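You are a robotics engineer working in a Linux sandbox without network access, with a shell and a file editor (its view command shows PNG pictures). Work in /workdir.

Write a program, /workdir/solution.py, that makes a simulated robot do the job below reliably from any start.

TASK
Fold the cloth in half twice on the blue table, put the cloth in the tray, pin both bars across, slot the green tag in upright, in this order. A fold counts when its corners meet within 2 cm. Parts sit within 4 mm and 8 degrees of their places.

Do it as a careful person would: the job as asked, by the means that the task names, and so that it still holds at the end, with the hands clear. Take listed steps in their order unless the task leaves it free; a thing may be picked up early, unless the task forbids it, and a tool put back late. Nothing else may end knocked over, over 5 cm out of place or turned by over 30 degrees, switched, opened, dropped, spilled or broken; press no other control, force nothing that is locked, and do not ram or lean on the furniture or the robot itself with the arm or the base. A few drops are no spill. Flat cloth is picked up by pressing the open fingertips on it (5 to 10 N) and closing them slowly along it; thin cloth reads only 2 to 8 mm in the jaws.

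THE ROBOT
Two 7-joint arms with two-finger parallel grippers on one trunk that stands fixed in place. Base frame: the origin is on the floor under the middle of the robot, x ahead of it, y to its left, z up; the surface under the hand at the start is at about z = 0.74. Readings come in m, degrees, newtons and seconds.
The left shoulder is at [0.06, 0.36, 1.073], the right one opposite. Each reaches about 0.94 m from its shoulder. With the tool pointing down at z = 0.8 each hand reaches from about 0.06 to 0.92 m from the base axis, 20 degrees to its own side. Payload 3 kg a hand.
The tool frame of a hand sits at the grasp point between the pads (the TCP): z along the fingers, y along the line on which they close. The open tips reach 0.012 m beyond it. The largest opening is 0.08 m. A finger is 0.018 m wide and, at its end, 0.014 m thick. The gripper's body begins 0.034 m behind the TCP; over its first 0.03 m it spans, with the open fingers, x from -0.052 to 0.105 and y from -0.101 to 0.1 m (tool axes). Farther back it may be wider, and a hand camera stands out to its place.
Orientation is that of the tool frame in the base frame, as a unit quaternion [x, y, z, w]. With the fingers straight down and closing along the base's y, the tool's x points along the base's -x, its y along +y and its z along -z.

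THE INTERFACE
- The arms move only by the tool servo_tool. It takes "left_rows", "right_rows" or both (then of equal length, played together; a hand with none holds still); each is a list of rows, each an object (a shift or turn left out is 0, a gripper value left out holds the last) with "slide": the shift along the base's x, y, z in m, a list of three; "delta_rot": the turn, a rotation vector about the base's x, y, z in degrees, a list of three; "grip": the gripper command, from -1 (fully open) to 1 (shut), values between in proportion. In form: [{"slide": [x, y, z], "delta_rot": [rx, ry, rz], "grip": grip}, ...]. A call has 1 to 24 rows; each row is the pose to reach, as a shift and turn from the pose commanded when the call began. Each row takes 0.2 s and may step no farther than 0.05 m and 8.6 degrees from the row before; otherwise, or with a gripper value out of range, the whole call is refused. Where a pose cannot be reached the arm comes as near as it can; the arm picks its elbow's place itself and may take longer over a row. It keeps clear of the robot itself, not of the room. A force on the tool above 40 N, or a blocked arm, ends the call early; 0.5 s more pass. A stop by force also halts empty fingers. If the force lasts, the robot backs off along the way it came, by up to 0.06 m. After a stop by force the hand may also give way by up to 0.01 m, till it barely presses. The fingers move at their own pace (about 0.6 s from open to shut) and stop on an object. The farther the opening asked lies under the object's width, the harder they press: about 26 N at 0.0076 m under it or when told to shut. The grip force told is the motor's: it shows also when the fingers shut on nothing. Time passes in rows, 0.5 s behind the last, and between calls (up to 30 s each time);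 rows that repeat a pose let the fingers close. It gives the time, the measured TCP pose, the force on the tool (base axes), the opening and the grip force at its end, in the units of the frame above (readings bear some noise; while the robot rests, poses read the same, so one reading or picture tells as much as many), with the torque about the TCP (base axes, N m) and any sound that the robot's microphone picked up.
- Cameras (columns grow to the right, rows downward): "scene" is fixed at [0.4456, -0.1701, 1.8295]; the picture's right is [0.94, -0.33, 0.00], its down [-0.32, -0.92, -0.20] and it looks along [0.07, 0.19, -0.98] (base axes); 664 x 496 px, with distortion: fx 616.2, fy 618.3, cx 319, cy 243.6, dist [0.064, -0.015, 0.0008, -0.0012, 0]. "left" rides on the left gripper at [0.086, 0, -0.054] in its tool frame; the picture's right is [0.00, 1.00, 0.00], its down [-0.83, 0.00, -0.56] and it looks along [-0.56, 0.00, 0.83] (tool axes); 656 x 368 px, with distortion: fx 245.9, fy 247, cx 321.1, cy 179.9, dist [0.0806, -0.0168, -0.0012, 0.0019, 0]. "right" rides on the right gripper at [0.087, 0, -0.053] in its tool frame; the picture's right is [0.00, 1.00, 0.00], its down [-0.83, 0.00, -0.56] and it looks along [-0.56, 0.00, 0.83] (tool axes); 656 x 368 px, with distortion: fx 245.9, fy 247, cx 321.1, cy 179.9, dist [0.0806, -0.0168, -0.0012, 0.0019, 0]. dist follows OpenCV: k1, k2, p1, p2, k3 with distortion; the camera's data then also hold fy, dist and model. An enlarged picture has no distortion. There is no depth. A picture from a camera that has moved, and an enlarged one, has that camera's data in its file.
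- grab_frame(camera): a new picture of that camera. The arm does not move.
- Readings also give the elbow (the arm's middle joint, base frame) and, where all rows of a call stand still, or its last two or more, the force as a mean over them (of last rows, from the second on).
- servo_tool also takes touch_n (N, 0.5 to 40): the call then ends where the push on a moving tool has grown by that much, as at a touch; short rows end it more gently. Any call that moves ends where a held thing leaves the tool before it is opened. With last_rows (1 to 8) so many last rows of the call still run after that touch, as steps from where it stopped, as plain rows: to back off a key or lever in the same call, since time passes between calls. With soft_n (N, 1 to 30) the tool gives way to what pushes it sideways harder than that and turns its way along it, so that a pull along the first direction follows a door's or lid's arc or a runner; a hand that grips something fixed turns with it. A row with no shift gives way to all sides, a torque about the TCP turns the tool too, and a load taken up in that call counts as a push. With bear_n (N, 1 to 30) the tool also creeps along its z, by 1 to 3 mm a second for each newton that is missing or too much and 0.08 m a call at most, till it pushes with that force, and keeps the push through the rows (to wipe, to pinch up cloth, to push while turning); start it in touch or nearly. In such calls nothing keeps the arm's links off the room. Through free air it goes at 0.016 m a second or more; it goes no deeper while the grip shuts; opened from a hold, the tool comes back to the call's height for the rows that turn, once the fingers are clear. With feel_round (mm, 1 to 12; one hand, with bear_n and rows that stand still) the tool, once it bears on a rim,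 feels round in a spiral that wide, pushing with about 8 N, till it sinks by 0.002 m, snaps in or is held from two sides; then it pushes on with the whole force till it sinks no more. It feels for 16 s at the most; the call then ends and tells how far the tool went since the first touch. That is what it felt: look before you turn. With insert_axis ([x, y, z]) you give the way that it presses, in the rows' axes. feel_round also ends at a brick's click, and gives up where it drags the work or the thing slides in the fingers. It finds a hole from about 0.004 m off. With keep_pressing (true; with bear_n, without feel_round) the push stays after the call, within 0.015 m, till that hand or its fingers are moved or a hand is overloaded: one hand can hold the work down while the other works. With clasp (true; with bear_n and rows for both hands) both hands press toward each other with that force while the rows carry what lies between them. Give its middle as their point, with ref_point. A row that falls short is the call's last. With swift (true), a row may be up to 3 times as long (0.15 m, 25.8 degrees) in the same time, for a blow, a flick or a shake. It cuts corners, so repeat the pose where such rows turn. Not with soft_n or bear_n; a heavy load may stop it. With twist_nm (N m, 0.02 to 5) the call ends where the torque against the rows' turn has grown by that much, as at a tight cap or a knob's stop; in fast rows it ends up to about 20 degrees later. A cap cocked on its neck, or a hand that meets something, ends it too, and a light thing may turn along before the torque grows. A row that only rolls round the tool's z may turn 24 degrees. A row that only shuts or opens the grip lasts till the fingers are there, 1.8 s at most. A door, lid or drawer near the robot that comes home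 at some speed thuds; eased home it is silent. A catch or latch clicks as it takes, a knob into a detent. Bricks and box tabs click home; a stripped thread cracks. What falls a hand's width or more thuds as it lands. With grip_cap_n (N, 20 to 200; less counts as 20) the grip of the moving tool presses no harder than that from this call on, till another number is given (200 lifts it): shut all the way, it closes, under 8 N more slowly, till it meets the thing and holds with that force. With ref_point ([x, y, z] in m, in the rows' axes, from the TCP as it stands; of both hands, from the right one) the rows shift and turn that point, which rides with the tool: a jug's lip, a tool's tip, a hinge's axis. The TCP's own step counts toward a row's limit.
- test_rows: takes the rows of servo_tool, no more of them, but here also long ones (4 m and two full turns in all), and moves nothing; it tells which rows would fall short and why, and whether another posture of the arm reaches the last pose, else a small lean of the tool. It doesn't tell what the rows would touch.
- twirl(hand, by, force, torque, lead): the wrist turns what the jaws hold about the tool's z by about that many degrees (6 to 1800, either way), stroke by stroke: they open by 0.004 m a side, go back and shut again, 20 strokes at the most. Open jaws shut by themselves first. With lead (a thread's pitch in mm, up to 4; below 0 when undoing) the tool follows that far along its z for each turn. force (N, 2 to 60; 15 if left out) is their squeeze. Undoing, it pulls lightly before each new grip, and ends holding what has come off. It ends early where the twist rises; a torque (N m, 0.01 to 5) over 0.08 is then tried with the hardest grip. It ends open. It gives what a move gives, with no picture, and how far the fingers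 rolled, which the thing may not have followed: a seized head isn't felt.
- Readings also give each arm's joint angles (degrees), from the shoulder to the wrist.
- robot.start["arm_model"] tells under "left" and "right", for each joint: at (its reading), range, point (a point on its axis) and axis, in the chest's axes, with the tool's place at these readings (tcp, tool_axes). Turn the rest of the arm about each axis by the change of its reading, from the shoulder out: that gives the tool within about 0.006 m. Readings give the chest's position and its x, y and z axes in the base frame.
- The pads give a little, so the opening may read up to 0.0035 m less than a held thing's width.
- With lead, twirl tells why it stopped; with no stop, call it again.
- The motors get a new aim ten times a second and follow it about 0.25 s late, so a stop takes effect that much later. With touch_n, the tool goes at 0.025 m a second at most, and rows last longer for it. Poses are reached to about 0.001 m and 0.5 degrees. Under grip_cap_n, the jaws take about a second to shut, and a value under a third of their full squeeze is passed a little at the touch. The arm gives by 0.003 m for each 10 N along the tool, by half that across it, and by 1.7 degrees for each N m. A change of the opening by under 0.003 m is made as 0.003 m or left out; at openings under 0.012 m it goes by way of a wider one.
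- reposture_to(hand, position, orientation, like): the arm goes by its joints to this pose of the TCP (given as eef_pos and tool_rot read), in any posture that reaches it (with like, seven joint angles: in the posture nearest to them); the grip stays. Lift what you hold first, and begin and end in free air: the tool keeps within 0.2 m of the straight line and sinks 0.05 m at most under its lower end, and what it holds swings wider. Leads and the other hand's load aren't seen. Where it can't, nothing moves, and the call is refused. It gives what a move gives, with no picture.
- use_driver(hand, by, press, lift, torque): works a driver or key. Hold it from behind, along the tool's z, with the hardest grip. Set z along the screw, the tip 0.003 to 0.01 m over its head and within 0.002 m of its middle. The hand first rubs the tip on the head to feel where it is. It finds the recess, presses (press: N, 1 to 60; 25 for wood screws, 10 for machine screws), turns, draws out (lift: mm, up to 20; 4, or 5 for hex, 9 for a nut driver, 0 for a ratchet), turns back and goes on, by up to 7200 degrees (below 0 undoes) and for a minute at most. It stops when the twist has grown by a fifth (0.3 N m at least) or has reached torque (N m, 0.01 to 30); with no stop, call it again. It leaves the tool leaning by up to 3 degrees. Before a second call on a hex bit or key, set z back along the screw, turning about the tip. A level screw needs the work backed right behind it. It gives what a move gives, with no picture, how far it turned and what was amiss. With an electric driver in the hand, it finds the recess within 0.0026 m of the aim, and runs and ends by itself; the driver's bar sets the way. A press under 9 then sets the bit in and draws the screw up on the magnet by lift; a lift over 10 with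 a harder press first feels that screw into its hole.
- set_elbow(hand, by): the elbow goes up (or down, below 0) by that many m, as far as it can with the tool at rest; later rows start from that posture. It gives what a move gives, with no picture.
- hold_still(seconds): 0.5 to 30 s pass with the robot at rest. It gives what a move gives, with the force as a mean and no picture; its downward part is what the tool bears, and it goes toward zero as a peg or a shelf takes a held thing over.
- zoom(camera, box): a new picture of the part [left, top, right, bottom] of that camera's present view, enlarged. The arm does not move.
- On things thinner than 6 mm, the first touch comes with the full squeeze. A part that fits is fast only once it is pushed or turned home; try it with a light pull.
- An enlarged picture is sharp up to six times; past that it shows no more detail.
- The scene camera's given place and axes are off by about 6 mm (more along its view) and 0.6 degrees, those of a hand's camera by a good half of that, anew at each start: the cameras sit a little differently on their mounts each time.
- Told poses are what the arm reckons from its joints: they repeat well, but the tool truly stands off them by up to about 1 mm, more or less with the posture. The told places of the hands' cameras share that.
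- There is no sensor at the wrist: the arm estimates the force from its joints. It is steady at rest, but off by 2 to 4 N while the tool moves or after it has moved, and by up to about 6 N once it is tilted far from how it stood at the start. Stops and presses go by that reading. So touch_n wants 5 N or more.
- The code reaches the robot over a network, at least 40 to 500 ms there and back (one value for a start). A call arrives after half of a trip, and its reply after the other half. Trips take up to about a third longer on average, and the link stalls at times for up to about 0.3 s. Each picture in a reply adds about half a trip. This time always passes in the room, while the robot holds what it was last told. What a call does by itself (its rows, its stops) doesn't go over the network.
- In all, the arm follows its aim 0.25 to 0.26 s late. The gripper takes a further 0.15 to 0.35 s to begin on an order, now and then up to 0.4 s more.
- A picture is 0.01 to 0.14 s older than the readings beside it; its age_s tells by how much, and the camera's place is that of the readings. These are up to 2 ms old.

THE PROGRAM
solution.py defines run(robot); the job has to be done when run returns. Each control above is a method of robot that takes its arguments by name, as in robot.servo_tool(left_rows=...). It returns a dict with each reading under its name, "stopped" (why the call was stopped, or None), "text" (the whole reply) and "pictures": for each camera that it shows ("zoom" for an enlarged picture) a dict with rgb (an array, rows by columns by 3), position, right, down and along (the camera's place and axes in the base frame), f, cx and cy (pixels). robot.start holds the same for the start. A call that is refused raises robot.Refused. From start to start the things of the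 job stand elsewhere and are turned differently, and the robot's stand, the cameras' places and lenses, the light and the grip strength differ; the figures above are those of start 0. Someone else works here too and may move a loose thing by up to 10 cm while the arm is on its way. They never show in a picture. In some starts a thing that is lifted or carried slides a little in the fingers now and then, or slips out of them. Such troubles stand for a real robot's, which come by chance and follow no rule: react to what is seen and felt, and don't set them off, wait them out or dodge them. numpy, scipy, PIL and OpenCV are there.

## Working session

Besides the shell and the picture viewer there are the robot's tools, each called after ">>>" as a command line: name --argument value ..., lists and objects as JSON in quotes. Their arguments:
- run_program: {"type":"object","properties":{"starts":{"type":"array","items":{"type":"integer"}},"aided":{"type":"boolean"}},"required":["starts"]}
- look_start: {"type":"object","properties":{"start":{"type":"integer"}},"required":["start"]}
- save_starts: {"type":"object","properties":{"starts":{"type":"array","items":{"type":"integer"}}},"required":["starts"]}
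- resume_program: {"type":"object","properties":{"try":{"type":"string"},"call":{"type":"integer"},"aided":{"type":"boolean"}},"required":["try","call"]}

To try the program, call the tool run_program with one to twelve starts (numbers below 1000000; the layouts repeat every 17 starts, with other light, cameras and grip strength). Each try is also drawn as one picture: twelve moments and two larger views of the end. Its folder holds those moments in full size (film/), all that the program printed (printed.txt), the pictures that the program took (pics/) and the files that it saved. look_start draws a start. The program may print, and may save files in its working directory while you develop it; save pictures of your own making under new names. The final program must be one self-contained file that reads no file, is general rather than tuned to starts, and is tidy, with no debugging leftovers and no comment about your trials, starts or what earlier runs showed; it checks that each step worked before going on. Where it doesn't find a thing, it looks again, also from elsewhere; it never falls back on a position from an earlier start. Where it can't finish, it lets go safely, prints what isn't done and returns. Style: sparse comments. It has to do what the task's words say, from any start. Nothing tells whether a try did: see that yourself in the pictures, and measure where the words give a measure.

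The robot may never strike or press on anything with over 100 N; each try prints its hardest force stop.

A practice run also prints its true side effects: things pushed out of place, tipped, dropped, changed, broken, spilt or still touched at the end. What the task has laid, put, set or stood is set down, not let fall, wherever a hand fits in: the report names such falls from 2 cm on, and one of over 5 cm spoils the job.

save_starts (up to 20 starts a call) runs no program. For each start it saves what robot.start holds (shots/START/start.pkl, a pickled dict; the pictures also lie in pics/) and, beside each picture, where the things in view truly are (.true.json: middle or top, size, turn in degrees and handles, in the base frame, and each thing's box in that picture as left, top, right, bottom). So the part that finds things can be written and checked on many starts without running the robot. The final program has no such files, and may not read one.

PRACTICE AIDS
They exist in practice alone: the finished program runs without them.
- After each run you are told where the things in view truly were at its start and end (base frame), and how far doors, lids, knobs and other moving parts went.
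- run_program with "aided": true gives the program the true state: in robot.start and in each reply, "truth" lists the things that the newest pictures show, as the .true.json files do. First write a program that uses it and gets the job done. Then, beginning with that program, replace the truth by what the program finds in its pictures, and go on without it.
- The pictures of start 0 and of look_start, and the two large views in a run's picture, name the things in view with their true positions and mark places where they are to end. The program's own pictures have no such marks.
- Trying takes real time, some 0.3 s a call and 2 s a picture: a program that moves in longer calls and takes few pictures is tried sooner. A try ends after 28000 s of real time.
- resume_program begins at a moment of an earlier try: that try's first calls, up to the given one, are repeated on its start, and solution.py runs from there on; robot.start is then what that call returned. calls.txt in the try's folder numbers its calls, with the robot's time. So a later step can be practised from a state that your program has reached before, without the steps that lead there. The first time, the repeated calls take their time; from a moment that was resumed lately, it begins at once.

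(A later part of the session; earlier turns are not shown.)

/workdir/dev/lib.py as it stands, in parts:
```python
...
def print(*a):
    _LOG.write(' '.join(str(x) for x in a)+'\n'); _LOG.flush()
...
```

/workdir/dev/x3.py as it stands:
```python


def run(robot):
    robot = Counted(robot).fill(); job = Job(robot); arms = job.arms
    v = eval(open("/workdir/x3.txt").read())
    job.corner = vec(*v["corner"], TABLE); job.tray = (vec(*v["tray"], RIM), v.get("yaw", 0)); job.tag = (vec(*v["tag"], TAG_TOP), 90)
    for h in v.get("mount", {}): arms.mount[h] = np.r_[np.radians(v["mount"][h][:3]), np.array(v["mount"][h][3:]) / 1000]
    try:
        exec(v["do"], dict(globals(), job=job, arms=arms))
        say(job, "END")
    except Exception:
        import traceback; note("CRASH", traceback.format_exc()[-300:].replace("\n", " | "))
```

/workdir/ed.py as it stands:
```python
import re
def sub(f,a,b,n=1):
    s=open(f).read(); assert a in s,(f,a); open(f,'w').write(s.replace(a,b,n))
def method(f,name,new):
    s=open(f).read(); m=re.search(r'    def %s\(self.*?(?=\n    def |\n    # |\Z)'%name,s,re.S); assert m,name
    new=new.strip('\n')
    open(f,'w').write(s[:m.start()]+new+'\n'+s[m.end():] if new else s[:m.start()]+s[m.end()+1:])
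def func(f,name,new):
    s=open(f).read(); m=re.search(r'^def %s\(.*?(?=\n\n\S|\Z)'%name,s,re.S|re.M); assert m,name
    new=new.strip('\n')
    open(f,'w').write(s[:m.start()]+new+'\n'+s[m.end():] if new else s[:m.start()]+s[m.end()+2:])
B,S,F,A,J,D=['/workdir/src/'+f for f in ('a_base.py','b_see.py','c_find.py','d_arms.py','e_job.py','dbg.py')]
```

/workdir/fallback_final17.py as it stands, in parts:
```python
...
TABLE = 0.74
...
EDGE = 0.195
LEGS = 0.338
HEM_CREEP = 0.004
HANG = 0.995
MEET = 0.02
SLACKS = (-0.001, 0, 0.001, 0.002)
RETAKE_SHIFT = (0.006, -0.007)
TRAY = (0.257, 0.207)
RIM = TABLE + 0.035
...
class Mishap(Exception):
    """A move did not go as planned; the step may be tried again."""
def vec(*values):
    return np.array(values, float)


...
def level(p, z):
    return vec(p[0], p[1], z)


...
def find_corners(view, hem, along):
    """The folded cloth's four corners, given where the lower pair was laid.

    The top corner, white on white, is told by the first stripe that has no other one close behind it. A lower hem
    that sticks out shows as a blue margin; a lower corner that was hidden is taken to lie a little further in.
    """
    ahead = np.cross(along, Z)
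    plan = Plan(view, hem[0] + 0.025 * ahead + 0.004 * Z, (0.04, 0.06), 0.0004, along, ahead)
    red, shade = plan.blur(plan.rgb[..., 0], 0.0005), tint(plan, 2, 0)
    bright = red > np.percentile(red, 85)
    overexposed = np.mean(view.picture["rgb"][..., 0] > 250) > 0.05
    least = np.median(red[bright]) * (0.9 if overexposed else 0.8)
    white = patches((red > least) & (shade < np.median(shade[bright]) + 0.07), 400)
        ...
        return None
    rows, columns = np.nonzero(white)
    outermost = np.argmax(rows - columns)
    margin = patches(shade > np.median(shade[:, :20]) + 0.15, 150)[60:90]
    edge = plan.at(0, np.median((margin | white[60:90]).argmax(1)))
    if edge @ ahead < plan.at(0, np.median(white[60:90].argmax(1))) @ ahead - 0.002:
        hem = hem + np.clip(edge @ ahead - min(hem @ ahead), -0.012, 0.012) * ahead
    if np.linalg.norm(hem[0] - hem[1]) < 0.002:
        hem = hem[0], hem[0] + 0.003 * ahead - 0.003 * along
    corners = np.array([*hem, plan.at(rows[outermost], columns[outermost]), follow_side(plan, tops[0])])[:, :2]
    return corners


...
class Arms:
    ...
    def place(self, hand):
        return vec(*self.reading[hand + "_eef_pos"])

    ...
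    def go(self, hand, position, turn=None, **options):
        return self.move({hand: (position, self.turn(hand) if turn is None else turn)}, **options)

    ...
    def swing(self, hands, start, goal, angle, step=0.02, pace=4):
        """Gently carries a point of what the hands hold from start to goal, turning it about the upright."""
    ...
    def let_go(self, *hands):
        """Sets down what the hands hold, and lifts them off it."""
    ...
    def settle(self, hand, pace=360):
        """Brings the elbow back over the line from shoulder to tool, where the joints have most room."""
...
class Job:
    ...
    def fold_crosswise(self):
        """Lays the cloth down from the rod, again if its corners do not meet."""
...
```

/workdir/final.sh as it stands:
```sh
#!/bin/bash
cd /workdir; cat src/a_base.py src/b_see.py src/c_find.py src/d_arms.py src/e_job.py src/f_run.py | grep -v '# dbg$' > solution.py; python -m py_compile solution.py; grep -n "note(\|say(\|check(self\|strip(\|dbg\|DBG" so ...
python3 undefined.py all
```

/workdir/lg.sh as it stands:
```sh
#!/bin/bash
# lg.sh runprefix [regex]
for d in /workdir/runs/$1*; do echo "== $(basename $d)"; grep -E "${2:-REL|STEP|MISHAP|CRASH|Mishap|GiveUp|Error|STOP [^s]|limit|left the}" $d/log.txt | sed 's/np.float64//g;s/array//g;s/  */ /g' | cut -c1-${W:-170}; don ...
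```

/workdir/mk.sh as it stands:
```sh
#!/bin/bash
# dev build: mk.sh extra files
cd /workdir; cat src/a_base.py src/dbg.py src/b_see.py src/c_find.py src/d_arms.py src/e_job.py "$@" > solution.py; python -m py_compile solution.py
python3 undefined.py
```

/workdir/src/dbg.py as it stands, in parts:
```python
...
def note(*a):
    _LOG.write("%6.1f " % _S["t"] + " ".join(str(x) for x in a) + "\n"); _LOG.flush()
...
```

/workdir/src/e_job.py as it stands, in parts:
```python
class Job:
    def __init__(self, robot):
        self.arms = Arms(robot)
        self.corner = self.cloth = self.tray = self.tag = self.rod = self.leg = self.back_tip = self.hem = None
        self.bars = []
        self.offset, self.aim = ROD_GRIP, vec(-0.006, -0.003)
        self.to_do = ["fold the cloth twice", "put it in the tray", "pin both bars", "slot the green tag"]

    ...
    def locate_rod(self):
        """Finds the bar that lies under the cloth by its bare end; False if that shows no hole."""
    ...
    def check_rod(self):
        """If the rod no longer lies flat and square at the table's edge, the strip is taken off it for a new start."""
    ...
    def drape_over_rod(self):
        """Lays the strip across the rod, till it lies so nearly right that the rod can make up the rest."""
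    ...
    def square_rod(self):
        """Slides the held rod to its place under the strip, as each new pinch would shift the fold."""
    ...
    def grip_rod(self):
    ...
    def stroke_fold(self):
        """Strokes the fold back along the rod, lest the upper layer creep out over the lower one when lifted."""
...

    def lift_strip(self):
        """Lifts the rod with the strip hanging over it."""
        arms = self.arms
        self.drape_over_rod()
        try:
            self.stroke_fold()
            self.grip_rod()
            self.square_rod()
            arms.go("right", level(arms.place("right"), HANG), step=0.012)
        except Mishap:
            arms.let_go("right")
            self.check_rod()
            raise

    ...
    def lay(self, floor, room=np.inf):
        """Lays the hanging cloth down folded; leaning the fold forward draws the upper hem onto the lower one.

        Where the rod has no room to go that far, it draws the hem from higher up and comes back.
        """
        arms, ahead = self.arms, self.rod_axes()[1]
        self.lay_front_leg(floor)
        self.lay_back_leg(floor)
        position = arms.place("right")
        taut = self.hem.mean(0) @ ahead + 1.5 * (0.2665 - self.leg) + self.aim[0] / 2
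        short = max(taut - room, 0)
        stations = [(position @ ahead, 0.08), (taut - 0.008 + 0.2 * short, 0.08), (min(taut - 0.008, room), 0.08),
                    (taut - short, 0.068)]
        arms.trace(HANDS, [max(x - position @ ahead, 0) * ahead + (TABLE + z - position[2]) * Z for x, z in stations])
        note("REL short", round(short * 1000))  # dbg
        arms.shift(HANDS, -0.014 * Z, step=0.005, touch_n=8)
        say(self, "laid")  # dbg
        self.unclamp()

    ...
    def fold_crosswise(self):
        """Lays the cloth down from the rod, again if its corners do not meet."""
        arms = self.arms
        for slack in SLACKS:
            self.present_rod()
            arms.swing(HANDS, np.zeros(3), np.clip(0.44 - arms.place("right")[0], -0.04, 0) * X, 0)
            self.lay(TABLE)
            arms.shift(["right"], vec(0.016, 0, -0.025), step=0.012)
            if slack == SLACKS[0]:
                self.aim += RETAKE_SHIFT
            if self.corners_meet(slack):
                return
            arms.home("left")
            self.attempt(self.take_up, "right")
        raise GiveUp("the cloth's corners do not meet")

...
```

View /workdir/view/b.png

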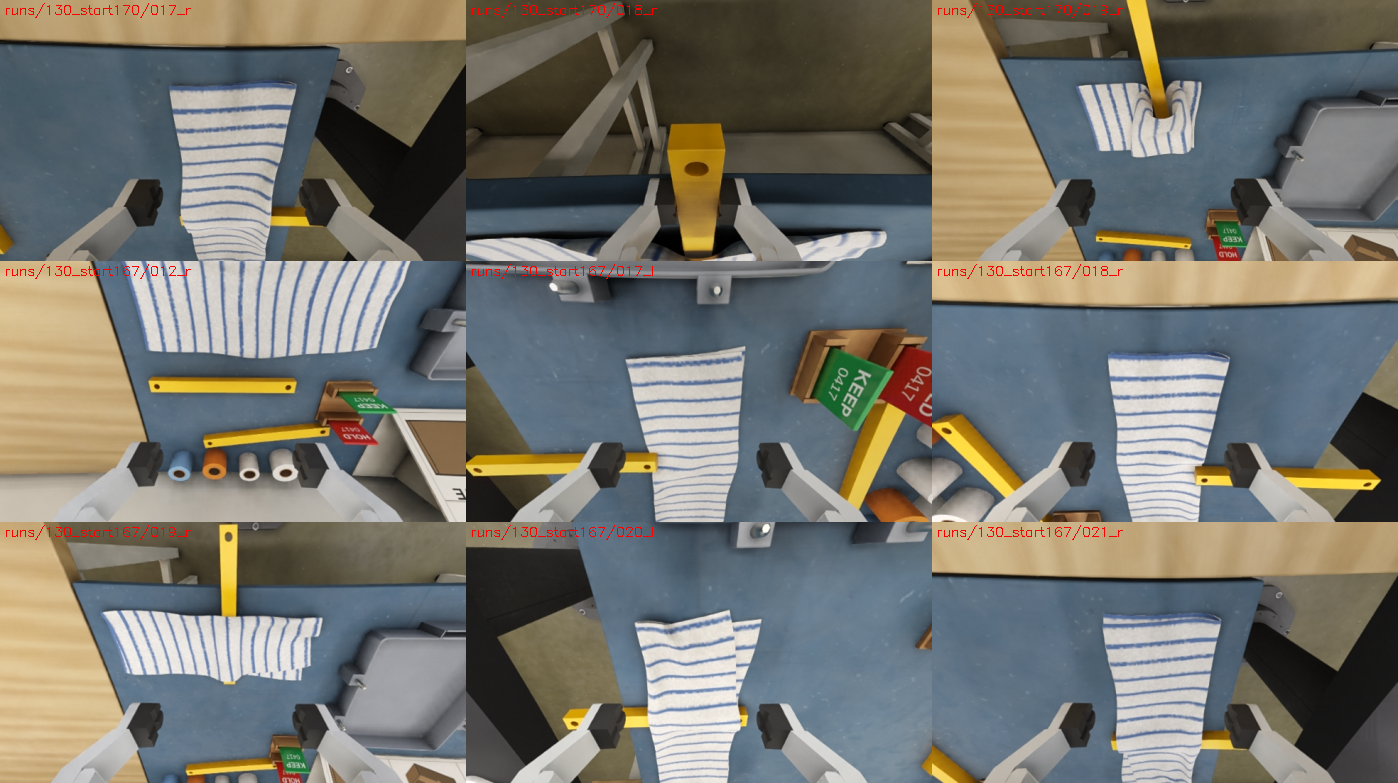

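```bash
cd /workdir; cat > t_p.py <<'EOF'
import re,glob,ast,numpy as np
for d in sorted(glob.glob('runs/12[57]_*')+glob.glob('runs/130_*')):
    L=open(d+'/log.txt').read().split('\n')
    i=[k for k,l in enumerate(L) if 'strip miss' in l]
    mv=[l for l in L[i[0]:i[1]] if ' mv l' in l and '| r' in l]
    f=lambda l:' '.join('%s/%s/F%s'%(m[0].split()[2],m[1],m[2].split()[2]) for m in re.findall(r'[lr] \[([^\]]*)\] w(\S+) F\[([^\]]*)\]',l))
    ew=[l.split()[-1] for l in L[:i[1]] if 'end width' in l][-4:]
    c=[np.array(ast.literal_eval(re.search(r'\[\[.*\]\]',l)[0])) for l in L if 'REL corners' in l]
    c=[x for x in c if len(x)==4]
    print(d[-3:], ew, f(mv[1]),'|',f(mv[2]),'|',f(mv[3]), 'sep', [int(x[2,1]-x[3,1]) for x in c], 'hs', c and c[0][1])
EOF
python3 t_p.py; ls runs/127_start156/film | head -20
```

```text
148 ['131', '132', '129', '132'] 757.8/40.0/F0 757.2/39.6/F-3 | 757.8/2.1/F0 757.2/2.1/F-2 | 879.8/2.1/F-1 879.6/2.1/F-2 sep [-3, 8, 9] hs [-6. -4.]
149 ['131', '132', '130', '131'] 757.2/39.9/F1 757.2/39.5/F0 | 757.5/2.3/F1 757.4/2.3/F-1 | 879.9/2.3/F2 880.4/2.3/F-1 sep [-6, 7, 2, 4] hs [-5. -3.]
150 ['131', '131', '128', '131'] 756.9/40.1/F0 757.1/40.1/F-1 | 757.1/2.1/F0 757.2/2.1/F0 | 879.7/2.1/F-1 880.2/2.1/F1 sep [-6, 7, 8] hs [-7. -3.]
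151 ['131', '131', '129', '132'] 756.8/40.0/F-1 757.4/39.7/F-3 | 756.9/2.3/F-1 757.4/2.0/F-3 | 879.8/2.3/F-1 879.8/2.0/F-1 sep [17, 27, 2, 22, 20] hs [-23.  -9.]
152 ['131', '131', '129', '131'] 756.7/40.1/F1 757.2/40.1/F0 | 756.7/2.1/F1 757.1/2.1/F0 | 879.7/2.1/F2 880.1/2.1/F0 sep [-3, 3, 2] hs [-7. -4.]
153 ['130', '132', '128', '132'] 757.1/40.0/F-2 757.3/39.7/F0 | 757.3/2.3/F-2 757.6/2.0/F0 | 880.2/2.3/F-3 879.9/2.0/F-1 sep [1, 12, 12, 12] hs [-7. -4.]
154 ['131', '131', '129', '131'] 757.2/40.0/F0 756.3/39.7/F1 | 757.3/2.3/F0 756.5/2.0/F1 | 879.9/2.3/F-1 880.2/2.0/F-1 sep [8, 8, 8] hs [-6. -4.]
155 ['132', '131', '130', '131'] 757.5/39.9/F0 757.5/39.6/F3 | 757.5/2.2/F0 757.6/2.0/F3 | 880.5/2.2/F0 880.1/2.0/F1 sep [12, 13, 12, 11] hs [-10.  -4.]
156 ['132', '131', '129', '132'] 757.6/39.9/F-1 756.9/39.5/F-1 | 757.3/2.1/F0 756.9/2.1/F-1 | 880./2.1/F-1 879.6/2.1/F0 sep [10, 15, 7, 6, 5] hs [ 3. -3.]
157 ['131', '132', '129', '132'] 756.9/40.0/F-1 756.9/40.0/F2 | 756.9/2.0/F-1 757./2.0/F2 | 879.6/2.0/F-1 879.6/2.0/F1 sep [9, 4, 4] hs [-7. -4.]
158 ['132', '131', '129', '132'] 757.6/39.9/F0 756.7/39.9/F0 | 757.5/2.1/F0 756.8/2.1/F0 | 880.1/2.1/F0 879.5/2.1/F0 sep [13, 11, 6] hs [-8. -4.]
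159 ['132', '130', '130', '131'] 757.3/40.0/F-1 757.1/40.0/F0 | 756.8/2.1/F-1 757.2/2.0/F0 | 879.1/2.1/F-3 879.8/2.0/F0 sep [11, 9, 9] hs [-7. -3.]
160 ['130', '133', '128', '132'] 756.8/40.0/F3 757.6/39.6/F0 | 756.8/2.2/F3 757.6/2.0/F-1 | 879.5/2.2/F0 880.1/2.0/F-2 sep [6, 6, 5] hs [-6. -2.]
161 ['131', '131', '130', '132'] 757.3/39.9/F-1 757.8/39.5/F0 | 757.3/2.3/F-1 757.8/1.9/F-1 | 880.1/2.3/F-2 880.9/1.9/F-1 sep [12, 3, 3] hs [-8. -4.]
162 ['131', '132', '129', '132'] 757./40.0/F0 756.6/39.6/F0 | 757./2.1/F0 756.7/2.1/F1 | 879.5/2.1/F0 879.7/2.1/F1 sep [9, 17, 3, 2] hs [-8. -4.]
163 ['131', '131', '128', '131'] 757.6/40.0/F0 757./39.7/F0 | 757.9/2.3/F0 757.2/2.0/F0 | 880.1/2.3/F-1 879.6/2.0/F1 sep [8, 7, 6] hs [-8. -3.]
164 ['131', '131', '130', '131'] 757.1/39.9/F0 756.8/39.6/F0 | 757.3/2.3/F0 757./2.0/F0 | 880.8/2.3/F0 879.8/2.0/F-1 sep [13, 8, 7] hs [-9. -4.]
165 ['131', '130', '128', '132'] 756.4/40.0/F0 756.9/39.6/F0 | 756.4/2.2/F-1 757.2/2.0/F0 | 879.7/2.2/F-1 880.5/2.0/F0 sep [6, 12, 14, 14] hs [-8. -4.]
166 ['131', '131', '129', '130'] 757./39.9/F0 756.6/39.6/F0 | 757./2.6/F0 756.6/2.0/F0 | 880.2/2.6/F-1 879.7/2.0/F-1 sep [10, 15, 12, 13] hs [-6. -4.]
167 ['128', '133', '137', '129'] 756.6/40.1/F-2 756.7/40.1/F1 | 758.5/2.1/F3 760.3/4.0/F8 | 879.6/2.1/F0 880.2/2.1/F2 sep [18, 18, 26, 26] hs [-22. -13.]
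168 ['132', '131', '129', '132'] 756.7/40.0/F-1 757.2/39.6/F1 | 756.3/2.0/F-1 757.2/2.0/F1 | 879.7/2.0/F0 879.8/2.0/F1 sep [24, 13, 16, 16] hs [-6. -3.]
169 ['132', '131', '130', '132'] 757.2/39.9/F1 756.8/39.9/F0 | 757.4/2.0/F1 757.3/2.0/F1 | 880.2/2.0/F-1 879.3/2.0/F0 sep [12, 11, 12, 12] hs [-7. -4.]
170 ['130', '132', '129', '131'] 757./39.9/F3 756.8/39.5/F2 | 757.2/2.7/F3 757.5/1.9/F0 | 879.9/2.3/F2 880.5/1.9/F1 sep [] hs []
00_0s.png
01_27s.png
02_65s.png
03_98s.png
04_124s.png
05_159s.png
06_201s.png
07_257s.png
08_321s.png
09_418s.png
10_523s.png
11_624s.png
```

```bash
cd /workdir; cat > e1.py <<'EOF'
from ed import *
sub(B, "SLACKS = (-0.001, 0, 0.001, 0.002)\nRETAKE_SHIFT = (0.006, -0.007)\n", "SLACKS = (-0.002, -0.001, 0, 0.002)\n")
sub(B, "LEGS = 0.338\n", "LEGS = 0.338\nFRONT_LEG = 0.1955\n")
sub(J, "ROD_GRIP, vec(-0.006, -0.003)", "ROD_GRIP, vec(0.001, -0.002)")
sub(J, """            if slack == SLACKS[0]:
                self.aim += RETAKE_SHIFT
""", "")
sub(J, """        position = arms.place("right")
        taut = self.hem.mean(0) @ ahead + 1.5 * (0.2665 - self.leg) + self.aim[0] / 2
""", """        position, excess = arms.place("right"), self.leg - FRONT_LEG
        excess -= np.clip(excess, -0.0025, 0.0025)
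        taut = self.hem.mean(0) @ ahead + 0.1045 - 1.5 * excess + self.aim[0] / 2
""")
sub(F, "hem = hem[0], hem[0] + 0.003 * ahead - 0.003 * along", "hem = hem[0] + 0.004 * ahead, hem[0] - 0.002 * along")
sub(F, "a lower corner that was hidden is taken to lie a little further in.", "a lower corner that was hidden is taken to lie a little further on.")
method(J, "lift_strip", '''    def hoist(self):
        """Grips and lifts the rod; if it slips out high up, the strip lies bunched round it and is lifted as it is."""
        arms = self.arms
        for _ in range(3):
            self.grip_rod()
            self.square_rod()
            with suppress(Mishap):
                return arms.go("right", level(arms.place("right"), HANG), step=0.012)
            bunched = arms.place("right")[2] > TABLE + 0.075
            note("MISHAP hoist", bunched)  # dbg
            arms.let_go("right")
            if not bunched or not self.locate_rod():
                break
        raise Mishap("the rod was not lifted")

    def lift_strip(self):
        """Lifts the rod with the strip hanging over it."""
        self.drape_over_rod()
        try:
            self.stroke_fold()
            self.hoist()
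        except Mishap:
            self.arms.let_go("right")
            self.check_rod()
            raise
''')
EOF
PYTHONPATH=. python3 e1.py; ./mk.sh dev/x3.py; grep -n " 20[0-9]\.\| 19[89]\." runs/130_start170/calls.txt; grep -E "mount|survey" runs/130_start170/log.txt | cut -c1-250; grep -n "def square_rod" -A8 src/e_job.py
```

```text
undefined: {}
unknown attrs: set()
87:87 198.7 s servo_tool
88:88 199.0 s grab_frame
89:89 202.2 s servo_tool
90:90 203.9 s servo_tool
91:91 204.9 s servo_tool
92:92 207.0 s servo_tool
93:93 207.3 s grab_frame
94:94 209.3 s servo_tool
95:95 209.6 s grab_frame
  19.1 mount left (array([-0.25, -0.07, -0.11]), array([-5.15, -0.02, -4.86]))
  40.2 mount right (array([ 0.34, -0.02, -0.29]), array([-1.35,  1.56,  0.91]))
  40.2 survey [ 0.35 -0.35  0.74] (array([ 0.52, -0.13,  0.74]), 0.0) (array([0.55, 0.21, 0.78]), np.float64(-0.23788054528748942)) (array([0.71, 0.02, 0.81]), 90) [(array([ 0.8 , -0.15,  0.76]), 81.0), (array([ 0.7 , -0.17,  0.76]), 96.0)]
414:    def square_rod(self):
415-        """Slides the held rod to its place under the strip, as each new pinch would shift the fold."""
416-        (middle, course), yaw = self.rod, self.cloth[1]
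417-        goal = level(self.cloth[0] - spin(Z, yaw).apply(ON_ROD), middle[2])
418-        if np.linalg.norm(goal - middle) > 0.008 or abs(yaw - course) > 3:
419-            self.rod = goal, yaw
420-            self.arms.swing(["right"], middle, goal + 0.002 * Z, yaw - course, step=0.004, pace=1.5)
421-            strip(self, "squared")  # dbg
422-
```

```bash
cd /workdir; cat > x3.txt <<'EOF'
dict(corner=(0.35,-0.35), tray=(0.546,0.214), tag=(0.705,0.03), mount=dict(left=[-.25,-.07,-.11,-5.15,-.02,-4.86], right=[.34,-.02,-.29,-1.35,1.56,.91]),
do="""
job.rod = vec(0.402,-0.116,0.756), 0
job.cloth = vec(0.449,-0.139,0.742), 1.4
arms.let_go("right")
note("REL rod", job.locate_rod(), job.rod)
job.hoist()
arms.swing(["right"], np.zeros(3), 0.12 * X, 0)
arms.settle("right", 12)
job.fold_crosswise()
""")
EOF
```

```text
(no output)
```

>>> resume_program --try "130_start170" --call 89

```text
start 170: the program ran to its end; ended at 471 s after 148 calls; force stops 0; side effects: ks bar is still touched; picture: runs/131_start170/film.png
truly, at the start (base frame, m): cloth middle [0.53, -0.129, 0.741], its own corners [[0.395, 0.058, 0.741], [0.396, -0.302, 0.742], [0.656, -0.311, 0.741], [0.655, 0.049, 0.741]], 100% lying open; blue table top [0.649, 0.315, 0.74], turned -90.0 degrees; tray top [0.545, 0.215, 0.744], turned -90.0 degrees; keeper bar middle [0.703, -0.179, 0.748], turned -86.0 degrees; keeper bar middle [0.805, -0.166, 0.748], turned -99.0 degrees; green tag middle [0.705, 0.03, 0.78], turned -90.0 degrees; tray middle [0.539, 0.215, 0.767], turned -90.0 degrees; swatch pad middle [0.6, 0.415, 0.752], turned -180.0 degrees; binding roll middle [0.46, 0.415, 0.756], turned 90.0 degrees; leaflet middle [0.843, 0.325, 0.873], turned -90.0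 degrees; red tag middle [0.765, 0.03, 0.78], turned -90.0 degrees; brown mailer right inner wall middle [0.52, 0.513, 0.741], turned to 0.0 degrees (shut 90.0, open 0.0)
truly, at the end (base frame, m): cloth middle [0.55, -0.114, 0.749], its own corners [[0.472, -0.039, 0.743], [0.471, -0.04, 0.741], [0.471, -0.066, 0.741], [0.492, -0.04, 0.744]], 27% lying open; blue table top [0.649, 0.315, 0.74], turned -90.0 degrees; tray top [0.545, 0.215, 0.744], turned -90.0 degrees; keeper bar middle [0.597, -0.144, 0.753], turned -90.0 degrees; keeper bar middle [0.805, -0.166, 0.748], turned -99.0 degrees; green tag middle [0.705, 0.03, 0.78], turned -90.0 degrees; tray middle [0.539, 0.215, 0.767], turned -90.0 degrees; red tag middle [0.765, 0.03, 0.78], turned -90.0 degrees; label roll middle [0.89, -0.205, 0.76], turned 90.0 degrees; label roll middle [0.898, -0.28, 0.76], turned 90.0 degrees; label roll middle [0.898, -0.13, 0.76], turned 90.0 degrees; label roll middle [0.89, -0.055, 0.76], turned 90.0 degrees
truly, parts that move: brown mailer right inner wall turns from 90 (shut) to 0 (open) degrees: 0 at the start, 0 to 0 on the way, 0 at the end; brown mailer right front ear turns from 90 (shut) to 0 (open) degrees: -0 at the start, -0 to -0 on the way, -0 at the end; brown mailer right wall top turns from 90 (shut) to 0 (open) degrees: 0 at the start, 0 to 0 on the way, 0 at the end; brown mailer right outer wall turns from 90 (shut) to 0 (open) degrees: 0 at the start, 0 to 0 on the way, 0 at the end; brown mailer right back ear turns from 90 (shut) to 0 (open) degrees: 0 at the start, 0 to 0 on the way, 0 at the end; brown mailer back wall turns from 90 (shut) to 0 (open) degrees: -0 at the start, -0 to -0 on the way, -0 at the end; brown mailer right lid wing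 turns from 90 (shut) to 0 (open) degrees: 0 at the start, 0 to 0 on the way, 0 at the end; brown mailer front wall turns from 90 (shut) to 0 (open) degrees: 0 at the start, 0 to 0 on the way, 0 at the end
```

```bash
cd /workdir; W=150 ./lg.sh 131 "REL|MISHAP|CRASH|left the|STOP [^s]" | cut -c1-170 | head -50
```

```text
== 131_start170
 210.2 REL rod True (([ 0.37, -0.13, 0.76]), 13.0)
 252.7 REL sag -4.5
 255.4 REL sag -1.5
 261.4 REL leg 194.3
 272.4 REL back 197.4
 279.9 REL hem [[1.0, 187.0], [1.0, 187.0]] side -12
 287.1 REL short 0
 295.1 REL corners [[0.0, 0.0], [-4.0, -2.0], [1.0, 11.0], [17.0, 6.0]]
 295.1 REL estimate 22.3
 295.1 REL aim [-3.41 -7. ]
 317.3 REL sag 2.0
 323.3 REL leg 197.7
 329.7 REL back 188.2
 337.4 REL hem [[8.0, 187.0], [8.0, 187.0]] side -9
 344.3 REL short 0
 352.1 REL corners [[0.0, 0.0], [-4.0, -2.0], [-0.0, 7.0], [17.0, 2.0]]
 352.1 REL estimate 21.4
 352.1 REL aim [ -7.57 -10.3 ]
 377.8 REL sag 4.5
 380.6 REL sag 0.0
 386.8 REL leg 194.0
 392.6 REL back 183.4
 400.3 REL hem [[6.0, 185.0], [6.0, 185.0]] side -9
 407.3 REL short 0
 415.0 REL corners [[0.0, 0.0], [-4.0, -2.0], [-0.0, 0.0], [18.0, -4.0]]
 415.0 REL estimate 22.2
 415.0 REL aim [-12.1 -10.3]
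 437.4 REL sag 2.5
 443.4 REL leg 195.2
 448.6 REL back 180.6
 456.1 REL hem [[6.0, 182.0], [6.0, 182.0]] side -9
 463.0 REL short 0
 470.6 REL corners [[0.0, 0.0], [-4.0, -2.0], [-14.0, -0.0], [-15.0, -2.0]]
 470.6 REL estimate 15.2
```

```bash
cd /workdir; ./final.sh; awk 'length>120{print FILENAME":"FNR": "length}' solution.py; grep -n "RETAKE\|open(\|pickle" solution.py; cp solution.py final18.py; rm -rf src_bak18; cp -r src src_bak18; uptime; ps aux --sort=-%cpu | head -4 | cut -c1-150
```

```text
1127:    def clear_strip(self):
1247:    def lift_strip(self):
undefined: {}
unknown attrs: set()
unused: ['run'] []
 02:29:11 up 22:08,  0 users,  load average: 0.04, 0.04, 0.00
USER       PID %CPU %MEM    VSZ   RSS TTY      STAT START   TIME COMMAND
root         1  0.4  0.3  67252 15416 ?        S<Ll Dec26   5:58 /process_api --firecracker-init --addr 0.0.0.0:2024 --max-ws-buffer-size 32768 --bloc
root     20140  0.4  0.0      0     0 ?        R    Dec26   1:12 [kdamond.0]
```

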